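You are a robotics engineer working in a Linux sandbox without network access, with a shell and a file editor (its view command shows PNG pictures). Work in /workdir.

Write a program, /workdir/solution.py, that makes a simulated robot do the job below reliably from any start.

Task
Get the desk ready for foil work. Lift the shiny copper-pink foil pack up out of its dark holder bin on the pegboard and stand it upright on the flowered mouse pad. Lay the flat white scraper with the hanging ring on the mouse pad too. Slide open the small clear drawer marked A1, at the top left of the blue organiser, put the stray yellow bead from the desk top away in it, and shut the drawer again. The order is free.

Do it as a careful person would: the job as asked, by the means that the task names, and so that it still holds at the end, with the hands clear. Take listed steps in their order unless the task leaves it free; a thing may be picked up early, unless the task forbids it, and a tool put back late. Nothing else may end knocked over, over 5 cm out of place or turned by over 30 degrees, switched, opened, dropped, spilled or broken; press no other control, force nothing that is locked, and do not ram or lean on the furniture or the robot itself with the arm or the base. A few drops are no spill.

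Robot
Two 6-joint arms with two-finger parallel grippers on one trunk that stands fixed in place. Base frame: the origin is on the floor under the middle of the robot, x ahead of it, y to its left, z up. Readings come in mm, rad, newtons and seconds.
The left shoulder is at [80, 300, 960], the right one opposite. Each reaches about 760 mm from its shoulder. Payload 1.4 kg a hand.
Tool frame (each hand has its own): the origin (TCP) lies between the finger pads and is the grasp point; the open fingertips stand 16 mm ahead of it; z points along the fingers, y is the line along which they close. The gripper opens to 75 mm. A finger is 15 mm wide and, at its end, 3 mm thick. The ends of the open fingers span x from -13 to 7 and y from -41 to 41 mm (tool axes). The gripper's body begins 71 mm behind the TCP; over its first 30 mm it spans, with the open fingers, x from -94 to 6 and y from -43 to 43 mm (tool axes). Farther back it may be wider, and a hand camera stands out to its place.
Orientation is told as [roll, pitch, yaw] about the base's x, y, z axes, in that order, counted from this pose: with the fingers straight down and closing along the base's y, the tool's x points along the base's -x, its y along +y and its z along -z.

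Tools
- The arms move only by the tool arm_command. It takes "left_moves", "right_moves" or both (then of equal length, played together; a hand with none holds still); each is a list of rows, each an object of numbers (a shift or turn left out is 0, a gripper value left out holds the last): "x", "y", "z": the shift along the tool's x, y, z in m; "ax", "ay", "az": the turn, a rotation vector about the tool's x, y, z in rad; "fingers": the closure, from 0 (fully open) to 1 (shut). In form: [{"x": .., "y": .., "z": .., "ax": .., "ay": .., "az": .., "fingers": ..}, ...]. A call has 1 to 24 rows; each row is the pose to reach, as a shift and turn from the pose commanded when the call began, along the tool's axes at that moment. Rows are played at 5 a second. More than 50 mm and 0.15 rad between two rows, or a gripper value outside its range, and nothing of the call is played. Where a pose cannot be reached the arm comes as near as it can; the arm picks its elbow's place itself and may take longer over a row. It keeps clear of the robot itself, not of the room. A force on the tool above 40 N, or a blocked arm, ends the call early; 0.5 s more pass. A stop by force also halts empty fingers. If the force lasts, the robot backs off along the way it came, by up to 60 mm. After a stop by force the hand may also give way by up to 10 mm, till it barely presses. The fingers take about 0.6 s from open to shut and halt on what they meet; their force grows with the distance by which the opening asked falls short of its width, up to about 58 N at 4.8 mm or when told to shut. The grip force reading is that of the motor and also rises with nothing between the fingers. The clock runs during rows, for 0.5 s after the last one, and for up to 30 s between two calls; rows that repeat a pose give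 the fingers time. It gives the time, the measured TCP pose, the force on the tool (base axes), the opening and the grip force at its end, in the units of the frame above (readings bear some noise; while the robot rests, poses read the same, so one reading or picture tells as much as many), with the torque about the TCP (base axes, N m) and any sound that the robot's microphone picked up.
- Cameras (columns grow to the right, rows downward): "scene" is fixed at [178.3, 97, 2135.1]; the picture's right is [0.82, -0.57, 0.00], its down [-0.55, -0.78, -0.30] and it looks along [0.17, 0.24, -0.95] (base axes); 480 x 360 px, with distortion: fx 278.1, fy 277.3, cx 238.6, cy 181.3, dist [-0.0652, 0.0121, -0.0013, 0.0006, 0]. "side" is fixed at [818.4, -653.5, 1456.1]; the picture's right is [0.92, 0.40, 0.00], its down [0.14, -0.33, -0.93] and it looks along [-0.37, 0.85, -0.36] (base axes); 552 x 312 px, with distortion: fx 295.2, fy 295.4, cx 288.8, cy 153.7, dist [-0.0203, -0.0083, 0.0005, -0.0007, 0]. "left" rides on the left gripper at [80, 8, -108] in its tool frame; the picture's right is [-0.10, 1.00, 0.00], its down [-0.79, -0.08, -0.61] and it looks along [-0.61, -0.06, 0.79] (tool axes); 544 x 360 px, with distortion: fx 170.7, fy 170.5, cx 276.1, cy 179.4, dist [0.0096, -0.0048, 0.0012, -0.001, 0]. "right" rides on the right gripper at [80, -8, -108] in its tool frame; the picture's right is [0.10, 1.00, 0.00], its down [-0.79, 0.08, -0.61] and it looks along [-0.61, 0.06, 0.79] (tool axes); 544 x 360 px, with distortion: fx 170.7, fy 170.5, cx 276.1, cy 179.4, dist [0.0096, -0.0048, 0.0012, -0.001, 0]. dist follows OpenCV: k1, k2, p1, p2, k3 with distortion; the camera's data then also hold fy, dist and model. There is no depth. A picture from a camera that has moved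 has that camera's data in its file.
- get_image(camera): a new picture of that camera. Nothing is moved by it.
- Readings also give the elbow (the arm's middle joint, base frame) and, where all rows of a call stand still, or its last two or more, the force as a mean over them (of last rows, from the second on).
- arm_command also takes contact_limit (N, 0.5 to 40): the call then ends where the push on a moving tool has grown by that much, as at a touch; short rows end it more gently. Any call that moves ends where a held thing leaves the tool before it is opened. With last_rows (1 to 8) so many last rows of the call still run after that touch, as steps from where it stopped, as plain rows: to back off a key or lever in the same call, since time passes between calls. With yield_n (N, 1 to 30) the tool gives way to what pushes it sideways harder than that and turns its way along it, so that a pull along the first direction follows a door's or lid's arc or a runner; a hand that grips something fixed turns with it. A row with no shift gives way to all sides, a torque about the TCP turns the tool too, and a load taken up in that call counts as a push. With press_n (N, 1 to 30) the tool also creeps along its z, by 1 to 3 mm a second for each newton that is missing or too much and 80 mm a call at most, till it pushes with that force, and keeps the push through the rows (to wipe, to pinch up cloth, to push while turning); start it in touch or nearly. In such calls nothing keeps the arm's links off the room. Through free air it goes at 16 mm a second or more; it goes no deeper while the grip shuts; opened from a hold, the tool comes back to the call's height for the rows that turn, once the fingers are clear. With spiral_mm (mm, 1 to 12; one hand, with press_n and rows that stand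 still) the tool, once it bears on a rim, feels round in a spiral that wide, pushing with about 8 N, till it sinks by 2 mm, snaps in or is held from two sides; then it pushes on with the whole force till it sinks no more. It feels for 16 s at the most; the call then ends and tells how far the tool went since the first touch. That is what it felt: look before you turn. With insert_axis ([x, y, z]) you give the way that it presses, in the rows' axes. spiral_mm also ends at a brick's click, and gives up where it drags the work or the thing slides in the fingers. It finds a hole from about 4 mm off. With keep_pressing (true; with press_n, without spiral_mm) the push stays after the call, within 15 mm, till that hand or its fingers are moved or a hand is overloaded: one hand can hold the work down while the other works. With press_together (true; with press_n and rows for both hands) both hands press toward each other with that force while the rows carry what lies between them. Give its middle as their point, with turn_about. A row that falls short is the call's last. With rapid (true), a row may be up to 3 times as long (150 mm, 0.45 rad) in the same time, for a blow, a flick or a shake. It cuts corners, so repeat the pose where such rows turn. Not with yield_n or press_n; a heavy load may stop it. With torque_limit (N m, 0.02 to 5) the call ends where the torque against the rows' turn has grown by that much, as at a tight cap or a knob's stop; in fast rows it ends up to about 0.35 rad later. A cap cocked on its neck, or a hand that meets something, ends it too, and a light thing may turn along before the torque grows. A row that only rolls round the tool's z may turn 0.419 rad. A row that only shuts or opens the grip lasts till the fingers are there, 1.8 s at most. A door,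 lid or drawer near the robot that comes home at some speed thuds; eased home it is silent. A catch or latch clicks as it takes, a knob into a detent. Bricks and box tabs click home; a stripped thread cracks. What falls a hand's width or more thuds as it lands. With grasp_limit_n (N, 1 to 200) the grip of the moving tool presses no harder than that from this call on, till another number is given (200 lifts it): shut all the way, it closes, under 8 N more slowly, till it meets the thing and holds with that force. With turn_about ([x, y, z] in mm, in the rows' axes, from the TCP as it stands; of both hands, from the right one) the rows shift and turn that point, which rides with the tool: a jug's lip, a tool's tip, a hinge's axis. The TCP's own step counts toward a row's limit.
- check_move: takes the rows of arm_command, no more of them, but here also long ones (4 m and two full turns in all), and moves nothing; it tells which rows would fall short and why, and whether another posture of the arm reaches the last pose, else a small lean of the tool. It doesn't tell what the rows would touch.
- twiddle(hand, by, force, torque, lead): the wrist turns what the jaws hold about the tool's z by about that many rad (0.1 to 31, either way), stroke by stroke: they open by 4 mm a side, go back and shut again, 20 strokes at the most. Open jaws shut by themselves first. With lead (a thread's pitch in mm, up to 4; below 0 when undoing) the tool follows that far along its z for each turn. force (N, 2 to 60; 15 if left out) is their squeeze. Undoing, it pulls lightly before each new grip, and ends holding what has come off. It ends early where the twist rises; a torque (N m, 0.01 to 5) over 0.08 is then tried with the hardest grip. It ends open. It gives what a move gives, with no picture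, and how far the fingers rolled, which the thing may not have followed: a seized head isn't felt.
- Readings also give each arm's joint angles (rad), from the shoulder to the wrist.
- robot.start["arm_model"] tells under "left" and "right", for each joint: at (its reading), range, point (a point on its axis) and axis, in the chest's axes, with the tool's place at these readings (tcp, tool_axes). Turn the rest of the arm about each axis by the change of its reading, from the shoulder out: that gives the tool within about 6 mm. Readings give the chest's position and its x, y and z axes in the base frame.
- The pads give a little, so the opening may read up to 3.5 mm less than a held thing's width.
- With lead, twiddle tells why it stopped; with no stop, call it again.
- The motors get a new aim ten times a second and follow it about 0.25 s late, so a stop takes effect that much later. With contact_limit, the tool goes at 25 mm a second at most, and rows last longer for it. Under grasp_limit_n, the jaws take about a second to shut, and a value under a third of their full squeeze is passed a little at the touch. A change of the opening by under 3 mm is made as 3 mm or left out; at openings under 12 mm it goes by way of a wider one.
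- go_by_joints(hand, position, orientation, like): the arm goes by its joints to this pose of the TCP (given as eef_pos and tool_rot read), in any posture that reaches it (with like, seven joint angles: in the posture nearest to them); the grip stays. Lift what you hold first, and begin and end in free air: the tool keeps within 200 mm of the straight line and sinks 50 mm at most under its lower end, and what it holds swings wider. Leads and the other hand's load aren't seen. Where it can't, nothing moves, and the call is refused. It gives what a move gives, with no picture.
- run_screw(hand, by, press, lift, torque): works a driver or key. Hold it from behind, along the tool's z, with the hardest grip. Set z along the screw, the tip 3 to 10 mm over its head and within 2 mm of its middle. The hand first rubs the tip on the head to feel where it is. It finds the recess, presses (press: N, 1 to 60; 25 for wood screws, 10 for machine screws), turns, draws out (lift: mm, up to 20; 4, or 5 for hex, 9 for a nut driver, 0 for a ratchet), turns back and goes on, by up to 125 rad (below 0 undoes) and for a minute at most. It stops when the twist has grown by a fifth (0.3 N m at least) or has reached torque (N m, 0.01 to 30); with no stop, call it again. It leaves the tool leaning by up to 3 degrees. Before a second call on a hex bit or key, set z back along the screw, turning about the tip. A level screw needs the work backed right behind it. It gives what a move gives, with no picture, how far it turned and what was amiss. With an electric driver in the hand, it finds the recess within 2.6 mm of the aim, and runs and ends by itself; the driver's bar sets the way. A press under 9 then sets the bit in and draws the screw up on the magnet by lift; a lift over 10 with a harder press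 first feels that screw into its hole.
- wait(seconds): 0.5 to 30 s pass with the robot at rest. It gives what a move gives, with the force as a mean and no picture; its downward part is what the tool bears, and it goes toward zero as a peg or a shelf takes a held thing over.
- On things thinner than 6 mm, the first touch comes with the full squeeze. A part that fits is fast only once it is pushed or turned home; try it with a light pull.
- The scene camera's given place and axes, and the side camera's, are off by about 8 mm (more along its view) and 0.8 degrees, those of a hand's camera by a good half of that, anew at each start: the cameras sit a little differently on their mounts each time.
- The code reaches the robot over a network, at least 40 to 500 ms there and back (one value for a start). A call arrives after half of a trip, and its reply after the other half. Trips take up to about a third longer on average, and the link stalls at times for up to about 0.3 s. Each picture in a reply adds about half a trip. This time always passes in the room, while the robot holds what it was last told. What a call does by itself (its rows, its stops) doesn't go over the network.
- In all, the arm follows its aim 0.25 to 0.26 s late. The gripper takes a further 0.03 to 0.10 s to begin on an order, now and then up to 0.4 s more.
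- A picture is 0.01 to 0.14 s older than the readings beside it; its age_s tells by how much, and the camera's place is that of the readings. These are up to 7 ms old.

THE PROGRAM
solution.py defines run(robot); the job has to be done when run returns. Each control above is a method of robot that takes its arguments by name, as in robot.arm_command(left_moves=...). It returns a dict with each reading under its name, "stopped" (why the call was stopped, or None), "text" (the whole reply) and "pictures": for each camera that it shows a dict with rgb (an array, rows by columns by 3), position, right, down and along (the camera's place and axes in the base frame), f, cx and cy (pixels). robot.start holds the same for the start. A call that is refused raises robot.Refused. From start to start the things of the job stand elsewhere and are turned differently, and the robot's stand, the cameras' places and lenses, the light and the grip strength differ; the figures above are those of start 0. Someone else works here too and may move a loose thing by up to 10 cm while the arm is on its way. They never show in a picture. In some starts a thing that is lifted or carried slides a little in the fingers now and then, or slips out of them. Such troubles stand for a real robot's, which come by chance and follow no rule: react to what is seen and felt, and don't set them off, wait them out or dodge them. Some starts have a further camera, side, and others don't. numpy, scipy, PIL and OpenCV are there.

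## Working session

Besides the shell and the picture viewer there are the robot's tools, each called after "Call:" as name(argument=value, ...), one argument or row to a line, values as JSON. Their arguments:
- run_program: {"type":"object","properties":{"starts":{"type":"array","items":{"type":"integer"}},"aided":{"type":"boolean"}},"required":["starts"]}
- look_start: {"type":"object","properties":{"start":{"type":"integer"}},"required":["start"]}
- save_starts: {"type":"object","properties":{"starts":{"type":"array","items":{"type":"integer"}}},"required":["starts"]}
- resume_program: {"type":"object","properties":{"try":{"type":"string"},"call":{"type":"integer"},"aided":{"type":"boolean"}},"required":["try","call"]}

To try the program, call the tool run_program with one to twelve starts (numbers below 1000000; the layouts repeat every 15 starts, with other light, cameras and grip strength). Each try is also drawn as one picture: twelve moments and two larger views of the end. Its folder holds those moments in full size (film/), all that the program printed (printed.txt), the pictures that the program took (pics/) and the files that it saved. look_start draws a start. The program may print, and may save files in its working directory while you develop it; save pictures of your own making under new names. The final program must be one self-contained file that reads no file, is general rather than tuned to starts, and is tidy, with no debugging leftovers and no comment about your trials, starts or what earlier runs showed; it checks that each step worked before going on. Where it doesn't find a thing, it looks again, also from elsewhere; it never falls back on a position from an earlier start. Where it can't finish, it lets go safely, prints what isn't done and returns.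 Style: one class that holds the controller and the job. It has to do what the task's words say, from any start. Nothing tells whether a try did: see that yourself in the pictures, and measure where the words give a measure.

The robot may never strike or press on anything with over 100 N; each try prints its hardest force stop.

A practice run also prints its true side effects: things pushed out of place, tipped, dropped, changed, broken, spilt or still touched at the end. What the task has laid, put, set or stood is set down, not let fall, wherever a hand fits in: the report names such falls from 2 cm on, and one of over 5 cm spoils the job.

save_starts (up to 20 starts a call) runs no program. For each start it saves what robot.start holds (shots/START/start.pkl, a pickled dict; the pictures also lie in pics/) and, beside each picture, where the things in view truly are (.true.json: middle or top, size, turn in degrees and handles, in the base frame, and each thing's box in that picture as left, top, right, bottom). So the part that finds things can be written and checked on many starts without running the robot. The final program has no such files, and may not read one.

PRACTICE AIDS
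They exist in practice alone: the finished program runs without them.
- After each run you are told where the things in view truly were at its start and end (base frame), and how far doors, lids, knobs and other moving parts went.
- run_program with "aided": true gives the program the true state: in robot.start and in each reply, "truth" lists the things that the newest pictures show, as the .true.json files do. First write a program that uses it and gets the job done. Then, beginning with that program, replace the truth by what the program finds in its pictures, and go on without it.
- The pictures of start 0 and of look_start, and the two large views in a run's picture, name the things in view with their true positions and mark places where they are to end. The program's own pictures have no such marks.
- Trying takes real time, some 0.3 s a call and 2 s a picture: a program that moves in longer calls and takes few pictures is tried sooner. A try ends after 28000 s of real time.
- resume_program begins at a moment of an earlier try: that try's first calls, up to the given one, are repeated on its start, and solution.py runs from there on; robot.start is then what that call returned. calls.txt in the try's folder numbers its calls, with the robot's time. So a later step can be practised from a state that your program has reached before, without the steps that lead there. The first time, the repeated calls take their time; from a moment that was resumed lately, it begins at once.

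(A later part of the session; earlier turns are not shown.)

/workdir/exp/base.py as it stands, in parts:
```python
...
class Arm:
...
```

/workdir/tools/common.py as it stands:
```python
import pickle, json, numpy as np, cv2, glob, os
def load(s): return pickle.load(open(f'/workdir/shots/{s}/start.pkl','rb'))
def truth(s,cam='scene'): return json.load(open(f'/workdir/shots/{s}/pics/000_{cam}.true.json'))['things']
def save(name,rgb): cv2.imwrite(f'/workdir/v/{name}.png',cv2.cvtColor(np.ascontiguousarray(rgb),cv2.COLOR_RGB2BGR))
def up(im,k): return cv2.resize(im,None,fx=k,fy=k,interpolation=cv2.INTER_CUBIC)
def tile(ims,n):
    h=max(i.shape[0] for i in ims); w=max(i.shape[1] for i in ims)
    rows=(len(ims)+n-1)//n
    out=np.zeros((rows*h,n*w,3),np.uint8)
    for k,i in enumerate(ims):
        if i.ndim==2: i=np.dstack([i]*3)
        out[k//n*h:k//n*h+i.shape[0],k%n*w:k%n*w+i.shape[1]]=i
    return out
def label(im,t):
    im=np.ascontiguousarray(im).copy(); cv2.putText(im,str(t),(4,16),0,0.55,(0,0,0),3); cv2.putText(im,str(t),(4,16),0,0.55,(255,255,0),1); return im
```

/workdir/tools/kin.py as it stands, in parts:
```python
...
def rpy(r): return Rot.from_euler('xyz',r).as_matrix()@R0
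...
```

```bash
cd /workdir; mkdir -p src; cat > src/v_base.py <<'E'
from types import SimpleNamespace

import cv2
import numpy as np
from scipy.ndimage import map_coordinates
from scipy.optimize import least_squares
from scipy.spatial.transform import Rotation

UP = np.array([0.0, 0.0, 1.0])


def unit(v):
    return v / np.linalg.norm(v, axis=-1, keepdims=True)


def turn(vector):
    return Rotation.from_rotvec(vector).as_matrix()


def turn_of(matrix):
    return Rotation.from_matrix(matrix).as_rotvec()


def frame(position, axes):
    pose = np.eye(4)
    pose[:3, :3], pose[:3, 3] = axes, position
    return pose


def inverse(pose):
    return frame(-pose[:3, :3].T @ pose[:3, 3], pose[:3, :3].T)


def carry(pose, points):
    return np.asarray(points, float) @ pose[:3, :3].T + pose[:3, 3]


def nudged(pose, change):
    """The pose shifted by change[:3] and turned on the spot by change[3:]."""
    return frame(pose[:3, 3] + change[:3], turn(change[3:]) @ pose[:3, :3])


def make_view(picture):
    axes = np.column_stack([picture["right"], picture["down"], picture["along"]])
    lens = np.array([[picture["f"], 0, picture["cx"]],
                     [0, picture.get("fy", picture["f"]), picture["cy"]], [0, 0, 1]])
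    return SimpleNamespace(
        rgb=np.asarray(picture["rgb"], np.float32), lens=lens,
        dist=np.asarray(picture.get("dist", np.zeros(5)), float),
        pose=frame(picture["position"], Rotation.from_matrix(axes).as_matrix()))


def project(view, camera, points):
    """Pixels of points for a camera at that pose; far off the picture for those behind it."""
    local = carry(inverse(camera), points)
    depth = np.maximum(local[..., 2], 1e-3)
    x, y = np.clip(local[..., 0] / depth, -3, 3), np.clip(local[..., 1] / depth, -3, 3)
    k1, k2, p1, p2, k3 = view.dist
    r2 = x * x + y * y
    gain = 1 + r2 * (k1 + r2 * (k2 + r2 * k3))
    u = x * gain + 2 * p1 * x * y + p2 * (r2 + 2 * x * x)
    v = y * gain + 2 * p2 * x * y + p1 * (r2 + 2 * y * y)
    pixels = np.stack([u, v], -1) * view.lens[[0, 1], [0, 1]] + view.lens[:2, 2]
    return np.where(((r2 < 4.6) & (local[..., 2] > 5))[..., None], pixels, -1000 + 100 * np.stack([x, y], -1))


def rays(view, camera, pixels):
    flat = cv2.undistortPoints(np.asarray(pixels, float).reshape(-1, 1, 2), view.lens, view.dist)[:, 0]
    return unit(np.column_stack([flat, np.ones(len(flat))])) @ camera[:3, :3].T


def on_level(view, camera, pixels, height):
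    way = rays(view, camera, pixels)
    return camera[:3, 3] + way * ((height - camera[2, 3]) / np.minimum(way[:, 2:], -1e-3))


def sample(image, pixels, order=1):
    return map_coordinates(image, [pixels[..., 1], pixels[..., 0]], order=order, mode="nearest")


def in_picture(view, pixels, margin=2):
    size = np.array(view.rgb.shape[1::-1])
    return np.all((pixels >= margin) & (pixels <= size - 1 - margin), -1)


def outlines(mask, least):
    found = cv2.findContours(mask.astype(np.uint8), cv2.RETR_CCOMP, cv2.CHAIN_APPROX_NONE)
    return [c for c, links in zip(found[0], found[1][0] if found[0] else [])
            if links[3] < 0 and cv2.contourArea(c) >= least]


def normals(view, camera, points, tangents):
    pixels = project(view, camera, points)
    along = unit(project(view, camera, points + tangents) - pixels + 1e-9)
    return pixels, along[:, ::-1] * [1, -1]
E
cat > src/v_org.py <<'E'


# The organiser's own frame: origin at the top left inner corner of its front, x to the right, y into it, z up.
CELL = np.array([75.5, 49.25])
COLUMNS, ROWS, RIM = 5, 4, 9.0


def grid_bars():
    """Points on the thin bars between the drawers, with the bars' directions."""
    bars = [(c, r + t, 0, 1) for c in range(1, COLUMNS) for r in range(ROWS) for t in (0.25, 0.5, 0.75)]
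    bars += [(c + t, r, 1, 0) for r in range(1, ROWS) for c in range(COLUMNS) for t in (0.15, 0.3, 0.7, 0.85)]
    bars = np.array(bars, float)
    return on_front(bars[:, :2]), np.column_stack([bars[:, 2], 0 * bars[:, 2], bars[:, 3]])


def on_front(cells):
    cells = np.asarray(cells, float)
    return np.column_stack([cells[:, 0] * CELL[0], np.zeros(len(cells)), -cells[:, 1] * CELL[1]])


def blueness(view):
    red, blue = view.rgb[..., 0], view.rgb[..., 2]
    return (blue - red) / (blue + red + 25)


def drawer_fronts(view, level):
    """Middles and areas of the pale patches that blue surrounds."""
    blue = cv2.GaussianBlur(blueness(view), (0, 0), 0.6) > level
    count, labels, stats, middles = cv2.connectedComponentsWithStats((~blue).astype(np.uint8), connectivity=4)
    keep = [k for k in range(1, count) if 60 < stats[k, 4] < 9000 and stats[k, 4] > 0.4 * stats[k, 2] * stats[k, 3]]
    return middles[keep], stats[keep, 4]


def grow_grid(view, middles, areas, seed):
    """Whole-number grid places of the fronts that line up with the seed's neighbours."""
    way = rays(view, view.pose, middles)
    down = unit(way[seed] * way[seed, 2] - UP)
    right = np.cross(down, way[seed])
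    offset = (way - way[seed]) @ np.column_stack([right, down])
    alike = (areas > 0.5 * areas[seed]) & (areas < 2 * areas[seed])
    alike[seed] = False
    gap = np.linalg.norm(offset, axis=1) + 1e-9
    block = [seed]
    for axis in (0, 1):
        ahead = np.flatnonzero(alike & (offset[:, axis] > 0.8 * gap))
        if not len(ahead):
            return None
        block.append(ahead[gap[ahead].argmin()])
    miss = np.linalg.norm(middles - (middles[block[1]] + middles[block[2]] - middles[seed]), axis=1)
    block.append(miss.argmin())
    if miss.min() > 0.35 * np.sqrt(areas[seed]) or len(set(block)) < 4:
        return None
    places = np.array([[0, 0], [1, 0], [0, 1], [1, 1]], float)
    for reach in (2, 3, 4, 4):
        mapping = cv2.findHomography(middles[block], places)[0]
        if mapping is None:
            return None
        spots = cv2.perspectiveTransform(middles[None], mapping)[0]
        block = np.flatnonzero((np.abs(spots - spots.round()).max(1) < 0.13) & (np.abs(spots - 0.5).max(1) < reach))
        places = spots[block].round()
        if len(block) < 4:
            return None
    return (middles[block], places - places.min(0)) if len(block) >= 6 else None


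def front_score(view, camera):
    """How well the blue rim, and the lack of blue just outside it, agree with this camera pose."""
    blue = blueness(view)
    score = 0.0
    for out, sign in ((RIM / 2, 1), (RIM + 22, -1), (CELL[1], -0.5)):
        a, b = out / CELL
        ring = [(c, r) for c in np.arange(0.25, COLUMNS, 0.25) for r in (-b, ROWS + b)]
        ring += [(c, r) for r in np.arange(0.2, ROWS, 0.2) for c in (-a, COLUMNS + a)]
        pixels = project(view, camera, on_front(ring))
        score += sign * np.sum((sample(blue, pixels) > 0.2) & in_picture(view, pixels))
    return score


def fit_organiser(view, camera, reach=(4, 2.5, 2, 1.5)):
    """Pulls a guess of the camera's pose in the organiser's frame onto the bars; None if they aren't there."""
    ridge = view.rgb[..., 2] - view.rgb[..., 0]
    blue = blueness(view)
    points, tangents = grid_bars()
    for span in reach:
        pixels, across = normals(view, camera, points, tangents)
        steps = np.arange(-span, span + 0.01, 0.125)
        lines = pixels[:, None] + across[:, None] * steps[:, None]
        profile = sample(ridge, lines, 3)
        best = profile.argmax(1)
        seen = pixels + across * steps[best, None]
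        good = in_picture(view, pixels) & (best > 0) & (best < len(steps) - 1) & (sample(blue, seen) > 0.14)
        if good.sum() < 35:
            return None

        def misses(change):
            return np.sum((project(view, nudged(camera, change), points[good]) - seen[good]) * across[good], 1)

        fit = least_squares(misses, np.zeros(6), loss="soft_l1", f_scale=0.25, x_scale=[1, 1, 1, 0.005, 0.005, 0.005])
        camera = nudged(camera, fit.x)
    close = np.abs(fit.fun) < 0.5
    upright = tangents[good, 2] > 0
    if min(np.sum(close & upright), np.sum(close & ~upright)) < 14 or close.mean() < 0.7:
        return None
    view.q = (int(close.sum()), round(float(np.median(np.abs(fit.fun))), 3))
    return camera


def find_organiser(view):
    """The camera's pose in the organiser's frame, with no guess to begin from."""
    for level in (0.2, 0.15, 0.26, 0.11, 0.32):
        middles, areas = drawer_fronts(view, level)
        grids = [g for g in (grow_grid(view, middles, areas, k) for k in range(len(areas))) if g is not None]
        grids = [g for g in grids if g[1][:, 0].max() < COLUMNS and g[1][:, 1].max() < ROWS]
        if not grids:
            continue
        pixels, places = max(grids, key=lambda g: len(g[0]))
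        ok, spin, shift = cv2.solvePnP(on_front(places + 0.5), pixels, view.lens, view.dist, flags=cv2.SOLVEPNP_SQPNP)
        if not ok:
            continue
        camera = inverse(frame(shift.ravel(), turn(spin.ravel())))
        camera = fit_organiser(view, camera)
        if camera is None or (view.pose @ inverse(camera))[2, 2] < np.cos(0.25):
            continue
        spare = (COLUMNS - int(places[:, 0].max()), ROWS - int(places[:, 1].max()))
        guesses = [frame(camera[:3, 3] + on_front([cell])[0], camera[:3, :3]) for cell in np.ndindex(*spare)]
        camera = max(guesses, key=lambda guess: front_score(view, guess))
        if front_score(view, camera) > 12:
            return fit_organiser(view, camera)
    return None
E
cat > tools/lib.py <<'E'
import sys; sys.path.insert(0,'/workdir/tools')
from common import *
import time
for f in sorted(glob.glob('/workdir/src/v_*.py'),key=lambda f:(not f.endswith('v_base.py'),f)): exec(compile(open(f).read(),f,'exec'))
np.set_printoptions(precision=1,suppress=True,linewidth=170)
def logs(pat): 
    for f in sorted(glob.glob(f'/workdir/runs/{pat}/log.pkl')): yield int(f.split('start')[1].split('/')[0]),pickle.load(open(f,'rb'))
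def th(T,n): 
    r=[t for t in T if t['name']==n]; return r[0] if r else None
def hd(a): return np.array([np.cos(np.radians(a)),np.sin(np.radians(a)),0])
from kin import rpy,Arm,tool
E
cat > tools/g2.py <<'E'
from lib import *
out={}
for s,L in logs('003_*'):
    H=np.array(th(truth(s),'bead organiser drawer')['handles'][0])
    O=frame(H-37.75*hd(-61)+12*hd(29),np.column_stack([hd(-61),hd(29),UP]));O[2,3]=941
    out[s]=[]
    for l in L:
        v=make_view(l['pic']);t=time.time();c=find_organiser(v);t=time.time()-t
        if c is None: 
            if l['tag'][0]=='o': print(s,l['tag'],'none')
            continue
        true=O@c; tcp=frame(l['read']['left_eef_pos'],rpy(l['read']['left_tool_rot']))
        tt=true@inverse(v.pose)@tcp
        out[s].append((l['tag'],true,v.pose,tcp,l['read']))
        if s in(1,5,8): print(s,l['tag'].ljust(10),v.q,'dTCP',tt[:3,3]-tcp[:3,3],'rot',np.degrees(turn_of(tt[:3,:3]@tcp[:3,:3].T)),'in tool',np.degrees(turn_of(tcp[:3,:3].T@tt[:3,:3])),'%.2f'%t)
pickle.dump(out,open('/workdir/tools/cal.pkl','wb'))
E
cd tools; python3 g2.py
```

```text
1 o_start none
1 o_survey0 none
1 o_survey none
1 o_a        (100, 0.126) dTCP [-4.2 -3.4 12.1] rot [-1.7 -3.1  2.1] in tool [ 0.3 -1.9 -3.7] 0.08
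1 o_b        (99, 0.125) dTCP [-9.2 -2.3 12.8] rot [-2.5 -3.4  2.1] in tool [-0.7 -1.8 -4.3] 0.08
1 o_c        (91, 0.127) dTCP [-10.   -4.4  12.1] rot [-2.3 -3.4  1.8] in tool [-0.5 -1.9 -4.1] 0.07
1 o_d none
1 o_e        (46, 0.119) dTCP [-13.5   0.3  14.7] rot [-2.9 -2.6  0.8] in tool [ 1.7 -0.7 -3.5] 0.07
1 o_f        (103, 0.124) dTCP [-4.  -1.6 11.9] rot [-1.3 -3.   2.7] in tool [-0.1 -2.  -3.8] 0.07
1 o_g        (97, 0.125) dTCP [-6.9 -4.2 11.8] rot [-2.  -3.2  1.9] in tool [-0.  -1.9 -3.8] 0.07
1 o_h none
1 o_i        (52, 0.119) dTCP [-1.7 -2.1  9.7] rot [-1.5 -2.1  3.5] in tool [-1.7 -2.5 -3.1] 0.08
1 s_far      (80, 0.112) dTCP [ 1.8 -0.8  8.4] rot [ 0.3 -2.8  2.6] in tool [ 1.  -2.2 -3. ] 0.08
1 m_far      (73, 0.121) dTCP [-1.4 -1.9  7.9] rot [-0.9 -1.8  3.5] in tool [-2.1 -2.  -2.8] 0.08
13 o_start none
13 o_survey0 none
13 o_survey none
13 o_a none
13 o_d none
13 o_e none
13 o_h none
13 o_i none
4 o_start none
4 o_survey0 none
4 o_survey none
4 o_h none
4 o_i none
5 o_start none
5 o_survey0 none
5 o_survey none
5 o_a        (106, 0.123) dTCP [ 4.   2.7 -0.5] rot [0.3 0.1 1.8] in tool [-1.6 -0.1 -1. ] 0.07
5 o_b        (99, 0.126) dTCP [ 3.2  1.5 -0.8] rot [-0.1 -0.3  1.8] in tool [-1.6 -0.2 -0.8] 0.07
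5 o_c        (90, 0.127) dTCP [ 2.5 -0.6 -1.8] rot [-0.3 -0.2  1.5] in tool [-1.3 -0.  -0.8] 0.07
5 o_d        (71, 0.237) dTCP [ 1.8 -1.7 -2.3] rot [-1.   0.1  1.3] in tool [-1.3  0.4 -1. ] 0.08
5 o_e        (45, 0.113) dTCP [ 3.9  1.5 -0.7] rot [-1.3  0.9  0.9] in tool [-1.2 -0.7 -1.1] 0.08
5 o_f        (105, 0.122) dTCP [ 3.9  2.4 -1.6] rot [0.2 0.2 1.9] in tool [-1.6  0.1 -1.2] 0.07
5 o_g        (98, 0.126) dTCP [ 3.  -2.1 -2. ] rot [-0.3  0.   1.4] in tool [-1.1  0.1 -0.9] 0.08
5 o_h none
5 o_i none
5 s_far      (78, 0.118) dTCP [ 4.4  0.5 -1.6] rot [1.2 0.4 1.7] in tool [-1.6 -0.6 -1.3] 0.08
5 b_far      (49, 0.121) dTCP [ 4.1  2.  -4.3] rot [ 1.7 -0.4  2.2] in tool [-2.   0.6 -1.9] 0.07
5 m_far      (64, 0.121) dTCP [ 3.7  2.4 -6. ] rot [1.4 0.3 2.7] in tool [-2.1  1.1 -1.9] 0.09
5 m_near     (65, 0.125) dTCP [ 3.4  3.  -6. ] rot [1.4 0.2 2.5] in tool [-2.1  1.  -1.8] 0.08
8 o_start none
8 o_survey0 none
8 o_survey none
8 o_a none
8 o_b none
8 o_c        (93, 0.243) dTCP [ 4.9 -2.8 -1.3] rot [ 3.6  2.2 -0. ] in tool [-1.4  0.2  3.9] 0.07
8 o_d none
8 o_e none
8 o_f none
8 o_g        (93, 0.128) dTCP [ 5.4 -2.9 -2.4] rot [ 3.3  2.3 -0.7] in tool [-1.2  0.3  3.9] 0.08
8 o_h none
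8 o_i none
```

```bash
cd /workdir/tools; cat > g3.py <<'E'
from lib import *
ims=[]
for s,L in logs('003_*'):
    for l in L:
        if (s,l['tag']) in((8,'o_a'),(8,'o_f'),(13,'o_survey'),(13,'o_a')):
            v=make_view(l['pic']); b=np.clip(blueness(v)*400+40,0,255).astype(np.uint8)
            ims+= [label(l['pic']['rgb'][::-1,::-1],(s,l['tag'])),b[::-1,::-1]]
            for level in (0.2, 0.15, 0.26, 0.11, 0.32):
                m,a=drawer_fronts(v,level); g=[grow_grid(v,m,a,k) for k in range(len(a))]
                print(s,l['tag'],level,len(a),[(len(x[0]),x[1].max(0)) for x in g if x is not None][:3])
save('a',tile(ims,2))
E
python3 g3.py
```

```text
13 o_survey 0.2 0 []
13 o_survey 0.15 0 []
13 o_survey 0.26 0 []
13 o_survey 0.11 0 []
13 o_survey 0.32 0 []
13 o_a 0.2 0 []
13 o_a 0.15 0 []
13 o_a 0.26 0 []
13 o_a 0.11 0 []
13 o_a 0.32 0 []
8 o_a 0.2 0 []
8 o_a 0.15 0 []
8 o_a 0.26 0 []
8 o_a 0.11 1 []
8 o_a 0.32 0 []
8 o_f 0.2 0 []
8 o_f 0.15 0 []
8 o_f 0.26 0 []
8 o_f 0.11 3 []
8 o_f 0.32 0 []
```

View /workdir/v/a.png

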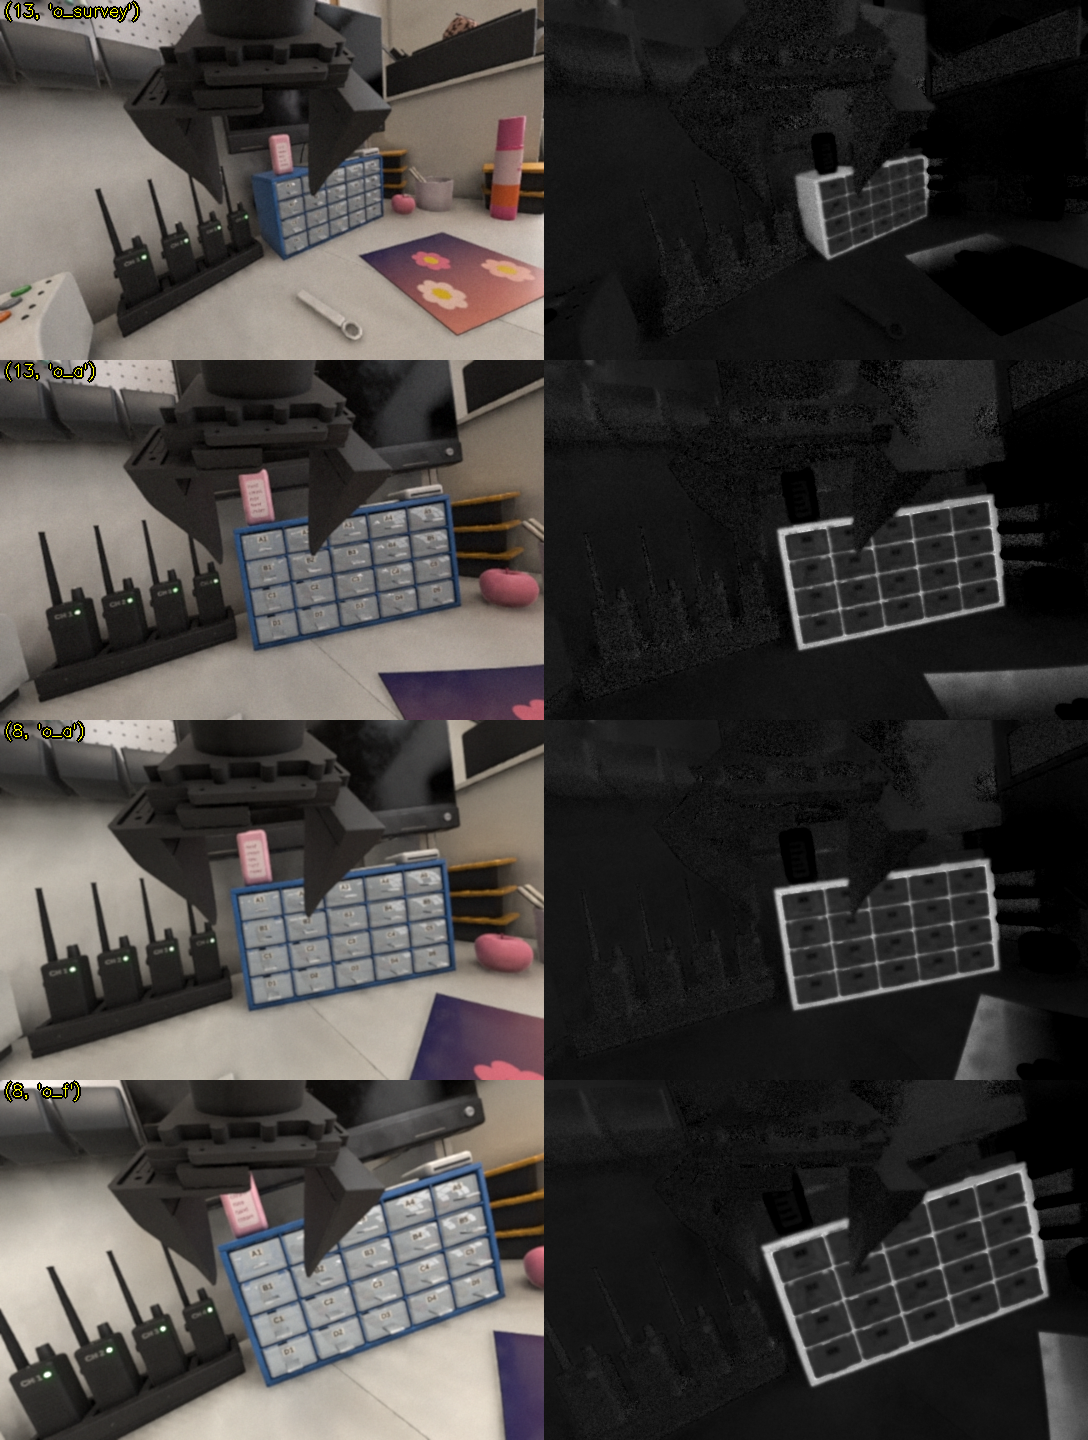

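```bash
cd /workdir; python3 - <<'E'
s=open('src/v_org.py').read()
s=s.replace("""    blue = cv2.GaussianBlur(blueness(view), (0, 0), 0.6) > level
    count, labels, stats, middles = cv2.connectedComponentsWithStats((~blue).astype(np.uint8), connectivity=4)
    keep = [k for k in range(1, count) if 60 < stats[k, 4] < 9000 and stats[k, 4] > 0.4 * stats[k, 2] * stats[k, 3]]
    return middles[keep], stats[keep, 4]
""","""    blue = cv2.GaussianBlur(blueness(view), (0, 0), 0.7)
    bars = (cv2.morphologyEx(blue, cv2.MORPH_TOPHAT, np.ones((7, 7))) > level) | (blue > 0.22)
    bars = cv2.dilate(bars.astype(np.uint8), np.ones((3, 3)))
    red = cv2.GaussianBlur(view.rgb[..., 0], (0, 0), 0.7)
    middles, areas = [], []
    for outline in outlines((bars == 0) & (red > 45), 30):
        hull = cv2.moments(cv2.convexHull(outline))
        if hull["m00"] < min(9000, 1.4 * cv2.contourArea(outline)):
            middles.append((hull["m10"] / hull["m00"], hull["m01"] / hull["m00"]))
            areas.append(hull["m00"])
    return np.array(middles).reshape(-1, 2), np.array(areas)
""")
s=s.replace("(0.2, 0.15, 0.26, 0.11, 0.32)","(0.06, 0.04, 0.09, 0.028)")
s=s.replace("(sample(blue, seen) > 0.14)","(sample(blue, seen) > 0.04)\n        good &= profile.max(1) - np.maximum(profile[:, 0], profile[:, -1]) > 1.5")
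open('src/v_org.py','w').write(s)
E
cd tools; sed -i 's/if s in(1,5,8): print/if s in (4,8,13): print/' g2.py; python3 g2.py
```

```text
1 o_start none
13 o_start none
13 o_survey0 none
13 o_survey   (73, 0.179) dTCP [ 4.9  6.7 -4.7] rot [ 4.2  2.8 -0.5] in tool [-2.9  2.1  3.6] 0.08
13 o_a        (101, 0.125) dTCP [ 2.9  6.9 -2.4] rot [ 4.8  2.7 -0.7] in tool [-3.   0.   4.7] 0.08
13 o_b        (101, 0.14) dTCP [ 1.4  4.2 -4.9] rot [4.7 2.8 0.7] in tool [-2.6  0.2  4.9] 0.07
13 o_c        (94, 0.185) dTCP [ 0.3  0.  -6.7] rot [4.3 3.3 0.5] in tool [-2.3  0.8  4.9] 0.08
13 o_d        (79, 0.256) dTCP [  3.2  -1.3 -12.5] rot [3.5 3.3 1.6] in tool [-1.7  2.3  4.2] 0.07
13 o_e none
13 o_f        (103, 0.126) dTCP [ 1.4  4.7 -4.3] rot [ 4.4  3.1 -0.7] in tool [-3.2  0.6  4.3] 0.07
13 o_g        (100, 0.124) dTCP [ 0.5 -0.  -6.9] rot [ 4.1  3.3 -0.3] in tool [-2.4  0.9  4.6] 0.08
13 o_h        (98, 0.139) dTCP [ 2.2  6.4 -2.9] rot [ 4.5  2.5 -1.5] in tool [-3.6 -0.   3.9] 0.09
13 o_i none
13 s_far      (79, 0.12) dTCP [ 1.2  4.8 -2. ] rot [ 3.8  2.5 -2.5] in tool [-3.7 -0.9  3.6] 0.08
13 b_far      (74, 0.125) dTCP [ 8.2 12.3 -3.5] rot [ 5.   0.  -1.9] in tool [-3.1  3.6  2.5] 0.08
13 b_near     (52, 0.129) dTCP [ 5.6 10.4 -0.8] rot [ 4.8  0.2 -1.5] in tool [-2.8  3.7  2.1] 0.08
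13 m_far      (69, 0.125) dTCP [ 2.9  6.2 -8.8] rot [ 5.   0.7 -1. ] in tool [-2.5  3.6  2.7] 0.09
4 o_start none
4 o_survey0 none
4 o_survey   (88, 0.207) dTCP [ 1.1  3.3 11.8] rot [-2.1 -3.4  1.6] in tool [ 0.8 -3.  -3. ] 0.08
4 o_a        (103, 0.113) dTCP [ 0.   6.4 12.7] rot [-2.4 -3.   1.3] in tool [ 1.3 -1.5 -3.6] 0.07
4 o_b        (101, 0.125) dTCP [-5.7  6.5 15.6] rot [-2.5 -3.4  0.9] in tool [ 0.4 -1.8 -3.9] 0.07
4 o_c        (84, 0.134) dTCP [-6.4  5.8 16.2] rot [-2.3 -3.6  0.6] in tool [ 0.7 -2.  -3.7] 0.08
4 o_d        (64, 0.214) dTCP [-12.1   6.5  19.1] rot [-2.5 -3.5  0.4] in tool [-0.3 -2.7 -3.3] 0.08
4 o_e none
4 o_f        (105, 0.12) dTCP [ 0.2  7.5 11.3] rot [-1.9 -3.4  1.5] in tool [ 1.3 -2.  -3.4] 0.07
4 o_g        (92, 0.122) dTCP [-3.2  5.7 14.2] rot [-2.1 -3.5  0.7] in tool [ 1.2 -2.1 -3.4] 0.08
4 o_h        (100, 0.12) dTCP [2.5 6.6 6.5] rot [-1.5 -3.5  1.8] in tool [ 1.7 -2.3 -3.1] 0.09
4 o_i        (79, 0.116) dTCP [7.  0.7 9.2] rot [-2.1 -2.8  1.7] in tool [-0.3 -3.3 -2. ] 0.08
4 s_far      (73, 0.113) dTCP [0.7 5.9 3.2] rot [-0.8 -3.6  1.8] in tool [ 2.5 -2.  -2.5] 0.08
4 b_far      (60, 0.094) dTCP [11.1 -5.7  0.7] rot [-1.7 -2.5  2.3] in tool [-0.7 -3.  -2.2] 0.08
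4 b_near     (71, 0.124) dTCP [ 9.7 -6.3 -0. ] rot [-1.7 -2.8  2.4] in tool [-0.9 -3.3 -2.3] 0.08
4 m_far      (77, 0.113) dTCP [ 8.4 -6.2  6.1] rot [-1.9 -1.9  1.9] in tool [-0.7 -2.7 -1.8] 0.08
5 o_start none
5 o_e none
8 o_start none
8 o_survey0 none
8 o_survey   (85, 0.133) dTCP [ 4.9 -2.6 -2.5] rot [ 3.3  1.2 -1. ] in tool [-1.8  0.6  3.2] 0.08
8 o_a        (104, 0.127) dTCP [ 6.8  0.9 -0.1] rot [ 3.5  1.9 -0.9] in tool [-1.9 -0.   3.6] 0.08
8 o_b        (97, 0.133) dTCP [ 5.6 -1.3 -0.2] rot [3.8 2.  0.3] in tool [-1.7 -0.1  4. ] 0.07
8 o_c        (96, 0.221) dTCP [ 4.9 -2.8 -1.3] rot [ 3.6  2.2 -0.1] in tool [-1.4  0.2  4. ] 0.08
8 o_d        (74, 0.29) dTCP [ 4.9 -4.3 -3.4] rot [3.7 1.4 0.9] in tool [-1.1  0.4  3.9] 0.07
8 o_e none
8 o_f        (99, 0.131) dTCP [ 6.1  0.4 -0.9] rot [ 3.1  2.3 -1. ] in tool [-1.8  0.3  3.5] 0.07
8 o_g        (95, 0.128) dTCP [ 5.3 -2.9 -2.4] rot [ 3.3  2.3 -0.7] in tool [-1.2  0.3  3.9] 0.08
8 o_h        (96, 0.125) dTCP [ 6.1  0.9 -2. ] rot [ 3.   1.6 -1.6] in tool [-2.  -0.4  3.1] 0.09
8 o_i none
8 s_far      (76, 0.119) dTCP [ 6.8 -0.3  0. ] rot [ 2.   1.9 -2.2] in tool [-1.8 -0.4  3. ] 0.07
8 b_far      (70, 0.121) dTCP [ 5.8  0.7 -3.4] rot [ 2.2 -0.3 -2. ] in tool [-1.7  1.4  2.1] 0.07
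```

```bash
cd /workdir/tools; cat > g4.py <<'E'
from lib import *
C=pickle.load(open('cal.pkl','rb'))
for s,rows in C.items():
    arm=Arm(load(s)['arm_model']['left'])
    mount=inverse(rows[0][3])@rows[0][2]
    Q=[np.array(r[4]['left_joint angles'])[[0,1,3,4,5,6]] for r in rows]
    fk=lambda q: frame(*arm.fk(q))
    if s==1: print('fk-vs-read',[np.linalg.norm(fk(q)[:3,3]-r[3][:3,3]).round(1) for q,r in zip(Q,rows)]); print(mount.round(3).tolist())
    def grav(q):
        p,R,P,A=arm.fk(q,True)
        ms=[((P[1]+P[2])/2,1.3,1),((P[2]+P[3])/2,1.,2),(P[4],.5,3),(P[5],.4,4),(p+R@[-40,0,-90],.7,5)]
        return np.array([sum(m*9.8*np.cross(c-P[j],-UP)@A[j]/1000 for c,m,k in ms if k>=j) for j in range(6)])
    G=[grav(q) for q in Q]
    for mode in (0,1,2):
      def res(x,show=False):
        o=[]
        for q,g,r in zip(Q,G,rows):
            dq=x[:6]+(mode>0)*x[12:18]*g+(mode>1)*x[18:24]*np.tanh(g/.1)
            c=fk(q+dq)@inverse(fk(q))@r[3]@nudged(mount,x[6:12])
            a=c@inverse(mount);b=r[1]@inverse(mount)
            o.append(np.r_[a[:3,3]-b[:3,3],np.degrees(turn_of(a[:3,:3]@b[:3,:3].T))*4])
        if show: return np.array(o)
        return np.r_[np.ravel(o),x[:6]/.05,x[6:9]/4,x[9:12]/.008,x[12:18]/.02,x[18:]/.01]
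      f=least_squares(res,np.zeros(24),loss='soft_l1');r=res(f.x,True);x=f.x
      print(s,mode,'dq',np.degrees(x[:6]),'mount',x[6:9],np.degrees(x[9:12]),'k',np.degrees(x[12:18]).round(2).tolist(),'b',np.degrees(x[18:]),'rms',np.sqrt((r[:,:3]**2).mean(0)),np.sqrt((r[:,3:]**2).mean(0))/4)
E
python3 g4.py
```

```text
fk-vs-read [np.float64(0.5), np.float64(0.2), np.float64(0.5), np.float64(0.5), np.float64(0.4), np.float64(0.3), np.float64(0.8), np.float64(0.4), np.float64(0.9), np.float64(0.3), np.float64(0.7), np.float64(0.3), np.float64(0.6)]
[[-0.097, -0.787, -0.609, 80.641], [0.995, -0.077, -0.059, 8.018], [-0.0, -0.612, 0.791, -108.035], [0.0, 0.0, 0.0, 1.0]]
1 0 dq [ 0.4 -1.6  2.1 -2.7  1.2  2.8] mount [-2.2 -0.4 -7.5] [-0.5  0.  -0. ] k [0.0, 0.0, 0.0, 0.0, 0.0, 0.0] b [0. 0. 0. 0. 0. 0.] rms [0.6 1.4 2.1] [0.2 0.2 0.3]
1 1 dq [ 0.5 -2.7  2.1 -2.9  1.4  2.9] mount [-2.8 -0.3 -6.7] [-0.5  0.1 -0. ] k [0.0, 0.12, 0.01, 0.17, 0.57, 0.07] b [0. 0. 0. 0. 0. 0.] rms [0.5 1.4 1.5] [0.3 0.2 0.3]
1 2 dq [ 0.5 -2.6  2.1 -2.8  1.4  2.9] mount [-2.8 -0.3 -6.7] [-0.5  0.1 -0. ] k [-0.0, 0.12, 0.01, 0.18, 0.21, 0.06] b [ 0.  -0.1  0.1 -0.1  0.1  0.2] rms [0.5 1.4 1.5] [0.2 0.2 0.3]
13 0 dq [ 0.5  3.  -3.5  3.4  2.9 -2.2] mount [-3.   0.9 -2.2] [0.3 0.5 0. ] k [0.0, 0.0, 0.0, 0.0, 0.0, 0.0] b [0. 0. 0. 0. 0. 0.] rms [1.  3.1 3.4] [0.2 0.2 0.3]
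13 1 dq [ 0.3  3.6 -4.5  3.8  3.2 -2.3] mount [-3.6  0.  -3. ] [0.5 0.3 0. ] k [-0.0, -0.06, 0.22, -0.47, 1.33, 0.0] b [0. 0. 0. 0. 0. 0.] rms [1.  3.  2.4] [0.2 0.1 0.3]
13 2 dq [ 0.3  3.5 -4.4  3.8  3.4 -2.2] mount [-3.9 -0.1 -2.7] [0.5 0.2 0. ] k [-0.0, -0.06, 0.22, -0.44, 0.14, 0.0] b [-0.   0.1 -0.1  0.1  0.6  0. ] rms [1.  2.9 2.4] [0.1 0.1 0.3]
4 0 dq [ 0.4 -1.8  2.7 -3.5  0.1  2. ] mount [-8.7  6.6 -0.6] [-0.5 -0.5 -0.2] k [0.0, 0.0, 0.0, 0.0, 0.0, 0.0] b [0. 0. 0. 0. 0. 0.] rms [1.5 1.8 2.3] [0.3 0.3 0.3]
4 1 dq [ 0.8 -3.4  3.7 -3.8  0.4  2.4] mount [-9.4  7.   2.4] [-0.5 -0.5 -0.2] k [-0.0, 0.14, -0.15, 0.82, 0.65, -0.0] b [0. 0. 0. 0. 0. 0.] rms [1.4 1.4 1.4] [0.3 0.3 0.3]
4 2 dq [ 0.7 -3.4  3.6 -3.6  0.5  2.4] mount [-9.5  6.9  2.4] [-0.4 -0.6 -0.2] k [0.0, 0.14, -0.15, 0.83, 0.12, -0.0] b [ 0.  -0.1  0.1 -0.1  0.3 -0. ] rms [1.4 1.4 1.4] [0.3 0.3 0.2]
5 0 dq [ 0.   1.3 -1.3  0.8  1.4  1.6] mount [-2.9 -0.8 -0.7] [-0.1  0.2 -0. ] k [0.0, 0.0, 0.0, 0.0, 0.0, 0.0] b [0. 0. 0. 0. 0. 0.] rms [16.5 27.4  1.8] [0.3 0.4 0.4]
5 1 dq [-0.   1.3 -2.3  1.1  1.7  1.7] mount [-3.7 -1.5 -1. ] [ 0.  0. -0.] k [-0.0, -0.0, 0.19, -0.21, 1.62, 0.0] b [0. 0. 0. 0. 0. 0.] rms [16.5 27.3  1.6] [0.3 0.4 0.4]
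5 2 dq [-0.   1.2 -2.2  1.1  2.   1.8] mount [-4.1 -1.5 -0.3] [ 0.1 -0.2 -0. ] k [0.0, -0.0, 0.2, -0.13, -0.44, -0.0] b [-0.   0.  -0.1  0.   0.9 -0. ] rms [16.6 27.3  1.6] [0.2 0.4 0.4]
8 0 dq [-0.1  1.3 -1.   1.3  0.8 -2.6] mount [-4.3 -7.3  1. ] [-0.4 -0.   0.2] k [0.0, 0.0, 0.0, 0.0, 0.0, 0.0] b [0. 0. 0. 0. 0. 0.] rms [2.  1.5 1.2] [0.2 0.3 0.2]
8 1 dq [ 0.   1.5 -1.7  1.2  0.9 -2.4] mount [-4.7 -6.2  1. ] [-0.5 -0.1  0.1] k [0.0, -0.01, 0.1, 0.17, 0.35, 0.01] b [0. 0. 0. 0. 0. 0.] rms [1.5 1.8 1. ] [0.2 0.3 0.2]
8 2 dq [ 0.   1.5 -1.7  1.1  1.  -2.4] mount [-4.8 -6.2  1.1] [-0.4 -0.1  0.1] k [0.0, -0.01, 0.11, 0.18, 0.14, 0.01] b [-0.   0.1 -0.1  0.1  0.2  0. ] rms [1.5 1.8 1. ] [0.2 0.3 0.2]
```

```bash
cd /workdir/tools; cat > g5.py <<'E'
from lib import *
ims=[]
for s,L in logs('003_*'):
    for l in L:
        if l['tag']=='b_far' and s in(4,5,8):
            im=(255*(l['pic']['rgb']/255.)**.7).astype(np.uint8)
            o=up(im[125:225,190:370],5)
            v=make_view(l['pic']);tcp=frame(l['read']['left_eef_pos'],rpy(l['read']['left_tool_rot']))
            for y in(-37.5,37.5):
                for p in([7,y,16],[-13,y,16],[0,y,0]):
                    u=(project(v,inverse(tcp)@v.pose,np.array(p,float))-[190,125]+.5)*5
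                    cv2.circle(o,tuple(int(a) for a in u),3,(255,0,0) if p[0]==7 else (0,255,0) if p[0] else (0,0,255),-1)
            ims.append(o)
save('a',tile(ims,1))
E
python3 g5.py
```

```text
(no output)
```

View /workdir/v/a.png

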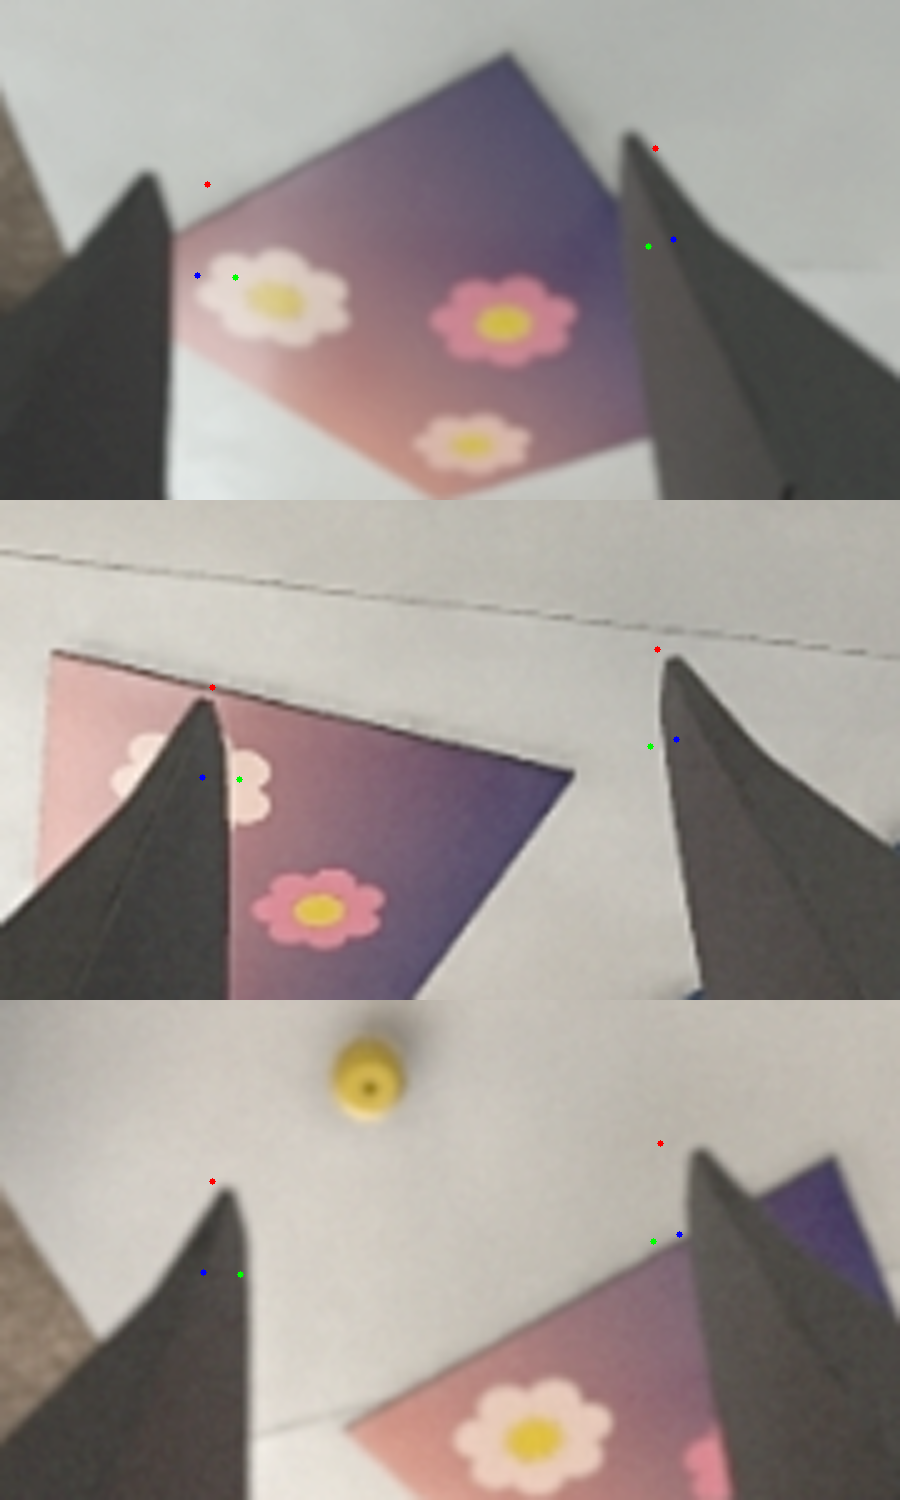

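```bash
cd /workdir; cat > src/v_hand.py <<'E'


FINGERTIPS = np.array([[5.0, -39.0, 16.0], [5.0, 39.0, 16.0]])


def find_fingertip(view, guess):
    """The end of the dark open finger near that pixel, if it stands out against something light."""
    corner = np.round(guess).astype(int) - [26, 24]
    patch = view.rgb[corner[1]:corner[1] + 60, corner[0]:corner[0] + 53].max(2)
    dark, light = np.percentile(patch[45:], 12), np.median(patch[:12])
    if light < 1.7 * dark + 10:
        return None
    fine = cv2.resize(patch, None, fx=4, fy=4, interpolation=cv2.INTER_CUBIC)
    labels = cv2.connectedComponents((fine < (dark + light) / 2).astype(np.uint8))[1]
    finger = labels == np.bincount(labels[-1], weights=labels[-1] > 0).argmax()
    top = finger.any(1).argmax()
    if not 8 < top < len(fine) - 50:
        return None
    column = np.nonzero(finger[top:top + 6])[1].mean()
    around = fine[top - 8, max(int(column) - 12, 0):int(column) + 12]
    if not (3.5 < finger[top + 16].sum() / 4 < 7.5 and 7 < finger[top + 40].sum() / 4 < 13.5) or around.min() < 0.8 * light:
        return None
    return corner + (np.array([column, top - 0.5]) + 0.5) / 4 - 0.5


def fit_mount(view, nominal, tips):
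    """The camera's pose in the tool frame that puts the fingertips where they are seen."""
    def mount(change):
        return nudged(nominal, change * [4, 4, 4, 0.008, 0.008, 0.008])

    def misses(change):
        return np.r_[(project(view, mount(change), FINGERTIPS) - tips).ravel() / 0.25, change]

    return mount(least_squares(misses, np.zeros(6)).x)


JOINTS = [0, 1, 3, 4, 5, 6]


def make_chain(model, chest):
    return SimpleNamespace(
        rest=np.array(model["at"])[JOINTS], limits=np.array(model["range"])[JOINTS].T,
        points=np.array(model["point"])[JOINTS] + chest, axes=unit(np.array(model["axis"])[JOINTS]),
        tool=frame(np.array(model["tcp"]) + chest, Rotation.from_matrix(np.transpose(model["tool_axes"])).as_matrix()))


def links(chain, joints):
    """The tool's pose, and a point and the direction of each joint's axis."""
    pose, points, axes = np.eye(4), [], []
    for point, axis, spin in zip(chain.points, chain.axes, turn(chain.axes * (joints - chain.rest)[:, None])):
        points.append(carry(pose, point))
        axes.append(pose[:3, :3] @ axis)
        pose = pose @ frame(point - spin @ point, spin)
    return pose @ chain.tool, np.array(points), np.array(axes)


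def forward(chain, joints):
    return links(chain, joints)[0]


def difference(goal, pose):
    return np.r_[goal[:3, 3] - pose[:3, 3], turn_of(goal[:3, :3] @ pose[:3, :3].T)]


def solve(chain, goal, joints, offsets=0.0):
    """Joint readings that bring the tool nearest to the goal, and by how many mm they miss it."""
    low, high = chain.limits[0] + 0.03, chain.limits[1] - 0.03
    low[2] = 0.25
    for _ in range(40):
        pose, points, axes = links(chain, joints + offsets)
        error = difference(goal, pose) * [1, 1, 1, 200, 200, 200]
        if np.abs(error).max() < 0.05:
            break
        slopes = np.vstack([np.cross(axes, pose[:3, 3] - points).T, 200 * axes.T])
        for _ in range(2):
            step = slopes.T @ np.linalg.solve(slopes @ slopes.T + 30 * np.eye(6), error)
            slopes[:, ((joints <= low) & (step < 0)) | ((joints >= high) & (step > 0))] = 0
        joints = np.clip(joints + step * min(1, 0.3 / max(np.abs(step).max(), 1e-9)), low, high)
    return joints, np.linalg.norm(error)


def heading(angle):
    return np.array([np.cos(angle), np.sin(angle), 0.0])


def level_frame(position, angle):
    return frame(position, turn(angle * UP))


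def fit_offsets(chain, mount, sightings):
    """Joint offsets and the organiser's pose from (joint readings, camera in the organiser's frame) pairs."""
    tools = [camera @ inverse(mount) for _, camera in sightings]
    first = forward(chain, sightings[0][0]) @ inverse(tools[0])
    start = np.r_[np.zeros(6), first[:3, 3], np.arctan2(first[1, 0], first[0, 0])]

    def misses(x):
        organiser = level_frame(x[6:9], x[9])
        errors, shifts = [], []
        for (joints, _), tool in zip(sightings, tools):
            true = forward(chain, joints + x[:6])
            errors.append(difference(organiser @ tool, true) / [2, 2, 2, 0.005, 0.005, 0.005])
            shifts.append(true[:3, 3] - forward(chain, joints)[:3, 3])
        return np.r_[np.ravel(errors), x[:6] / [0.01, 0.05, 0.05, 0.05, 0.04, 0.05], np.mean(shifts, 0) / 6]

    x = least_squares(misses, start, loss="soft_l1", x_scale=[0.01] * 6 + [3, 3, 3, 0.01]).x
    return x[:6], level_frame(x[6:9], x[9])
E
cat >> tools/lib.py <<'E'
def nominal(d,h='left'):
    v=make_view(d['pictures'][h]); return inverse(frame(d[h+'_eef_pos'],rpy(d[h+'_tool_rot'])))@v.pose
def calibrated(s,L,only=None,verbose=False):
    "sets l['v'], l['cam'] (calibrated pose), l['tool']"
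    d=load(s); nom=nominal(d); ch=make_chain(d['arm_model']['left'],np.array(d['chest position']))
    tips=[[],[]];sight=[]
    for l in L:
        v=l['v']=make_view(l['pic'])
        l['q']=solve(ch,v.pose@inverse(nom),np.array(l['read']['left_joint angles'])[JOINTS])[0]
        if l['read']['left_width']>74.5:
          for k,g in enumerate(project(v,nom,FINGERTIPS)):
            t=find_fingertip(v,g)
            if t is not None: tips[k].append(t)
        c=find_organiser(v) if only is None or l['tag'] in only else None
        if c is not None: sight.append((l['q'],c))
    T=np.array([np.median(t,0) for t in tips]); m=fit_mount(v,nom,T)
    off,O=fit_offsets(ch,m,sight)
    if verbose: print(s,'tips',[len(t) for t in tips],[np.std(t,0).round(2).tolist() for t in tips],'mount',m[:3,3]-nom[:3,3],'off',np.degrees(off),'O',O[:3,3],np.degrees(np.arctan2(O[1,0],O[0,0])).round(1),'handle err',carry(O,[37.75,-12,-32])-th(truth(s),'bead organiser drawer')['handles'][0])
    for l in L: l['tool']=forward(ch,l['q']+off); l['cam']=l['tool']@m
    return off,O,m
E
cat > tools/g6.py <<'E'
from lib import *
D=[]
for s in range(20):
    d=load(s); v=make_view(d['pictures']['left']); nom=nominal(d); G=project(v,nom,FINGERTIPS)
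    t=[find_fingertip(v,g) for g in G]; D.append([(a-g if a is not None else [np.nan]*2) for a,g in zip(t,G)])
D=np.array(D); print(np.nanmean(D,0),np.nanstd(D,0),np.isfinite(D[...,0]).sum(0), np.nanmean(D[:,1]-D[:,0],0),np.nanstd(D[:,1]-D[:,0],0))
A={}
for s,L in list(logs('003_*'))+list(logs('002_*')):
    L=[l for l in L if l['cam']=='left']
    if s: calibrated(s,L,('o_survey','o_a','o_f','o_g','o_h'),True)
    else: calibrated(s,L,None,True)
    A[s]=L
pickle.dump(A,open('A.pkl','wb'))
E
cd tools; python3 g6.py
```

```text
[[-0.6 -0.9]
 [-0.6 -1. ]] [[2.9 3.9]
 [3.9 4. ]] [11 11] [ 2.2 -0.1] [3.8 0.3]
1 tips [7, 11] [[0.08, 0.21], [6.19, 1.93]] mount [-1.9  0.2 -2.7] off [ 0.   0.4  0.4 -2.5  1.3  3.1] O [593.2 357.9 934.1] -60.6 handle err [10.3  3.2 -6.9]
13 tips [1, 8] [[0.0, 0.0], [0.08, 0.2]] mount [-0.9  0.2  1.3] off [ 0.3  0.7 -0.2  3.1  2.5 -1.3] O [607.7 256.2 938.6] -60.1 handle err [-11.    7.5  -2.4]
numpy/_core/fromnumeric.py:3860: RuntimeWarning: Mean of empty slice.
  return _methods._mean(a, axis=axis, dtype=dtype,
numpy/_core/_methods.py:144: RuntimeWarning: invalid value encountered in scalar divide
  ret = ret.dtype.type(ret / rcount)
Traceback (most recent call last):
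  File "/workdir/tools/g6.py", line 10, in <module>
    if s: calibrated(s,L,('o_survey','o_a','o_f','o_g','o_h'),True)
          ~~~~~~~~~~^^^^^^^^^^^^^^^^^^^^^^^^^^^^^^^^^^^^^^^^^^^^^^^
  File "/workdir/tools/lib.py", line 27, in calibrated
    T=np.array([np.median(t,0) for t in tips]); m=fit_mount(v,nom,T)
ValueError: setting an array element with a sequence. The requested array has an inhomogeneous shape after 1 dimensions. The detected shape was (2,) + inhomogeneous part.
```

```bash
cd /workdir/tools; cat > g7.py <<'E'
from lib import *
from collections import defaultdict
outer=defaultdict(list);inner=defaultdict(list)
for s,L in logs('003_*'):
    d=load(s); nom=nominal(d)
    V=[make_view(l['pic']) for l in L]; v=V[0]
    st=np.array([x.rgb.mean(2)/np.median(x.rgb[300:340,250:310].mean(2)) for x in V])
    g=np.clip(np.percentile(st,85,axis=0),0,2.6)*70
    v.rgb=np.dstack([g]*3).astype(np.float32)
    T=np.array([find_fingertip(v,p) for p in project(v,nom,FINGERTIPS)]); m=fit_mount(v,nom,T)
    print(s,T.ravel(),m[:3,3]-nom[:3,3])
    for k,sg in((0,-1),(1,1)):
        for dy in range(3,70,5):
            y=T[k,1]+dy; xs=np.arange(T[k,0]-100,T[k,0]+100,.1); p=sample(g,np.c_[xs,0*xs+y])
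            dark=p<128; c=1000+int(sg*dy*3)
            if not dark[c]: continue
            a=c-np.argmin(dark[c::-1]); b=c+np.argmin(dark[c:])
            o,i=(a,b) if sg<0 else (b,a)
            r=rays(v,m,[[xs[o],y]])[0]; P=m[:3,3]+r*(5-m[0,3])/r[0]; outer[dy].append((abs(P[1]),P[2]))
            r=rays(v,m,[[xs[i],y]])[0]; P=m[:3,3]+r*(sg*37.5-m[1,3])/r[1]; inner[dy].append((P[0],P[2]))
for dy in outer: print(dy,'outer y,z',np.median(outer[dy],0),np.std(outer[dy],0),'inner x,z',np.median(inner[dy],0),np.std(inner[dy],0))
E
python3 g7.py
```

```text
Traceback (most recent call last):
  File "/workdir/tools/g7.py", line 10, in <module>
    T=np.array([find_fingertip(v,p) for p in project(v,nom,FINGERTIPS)]); m=fit_mount(v,nom,T)
ValueError: setting an array element with a sequence. The requested array has an inhomogeneous shape after 1 dimensions. The detected shape was (2,) + inhomogeneous part.
```

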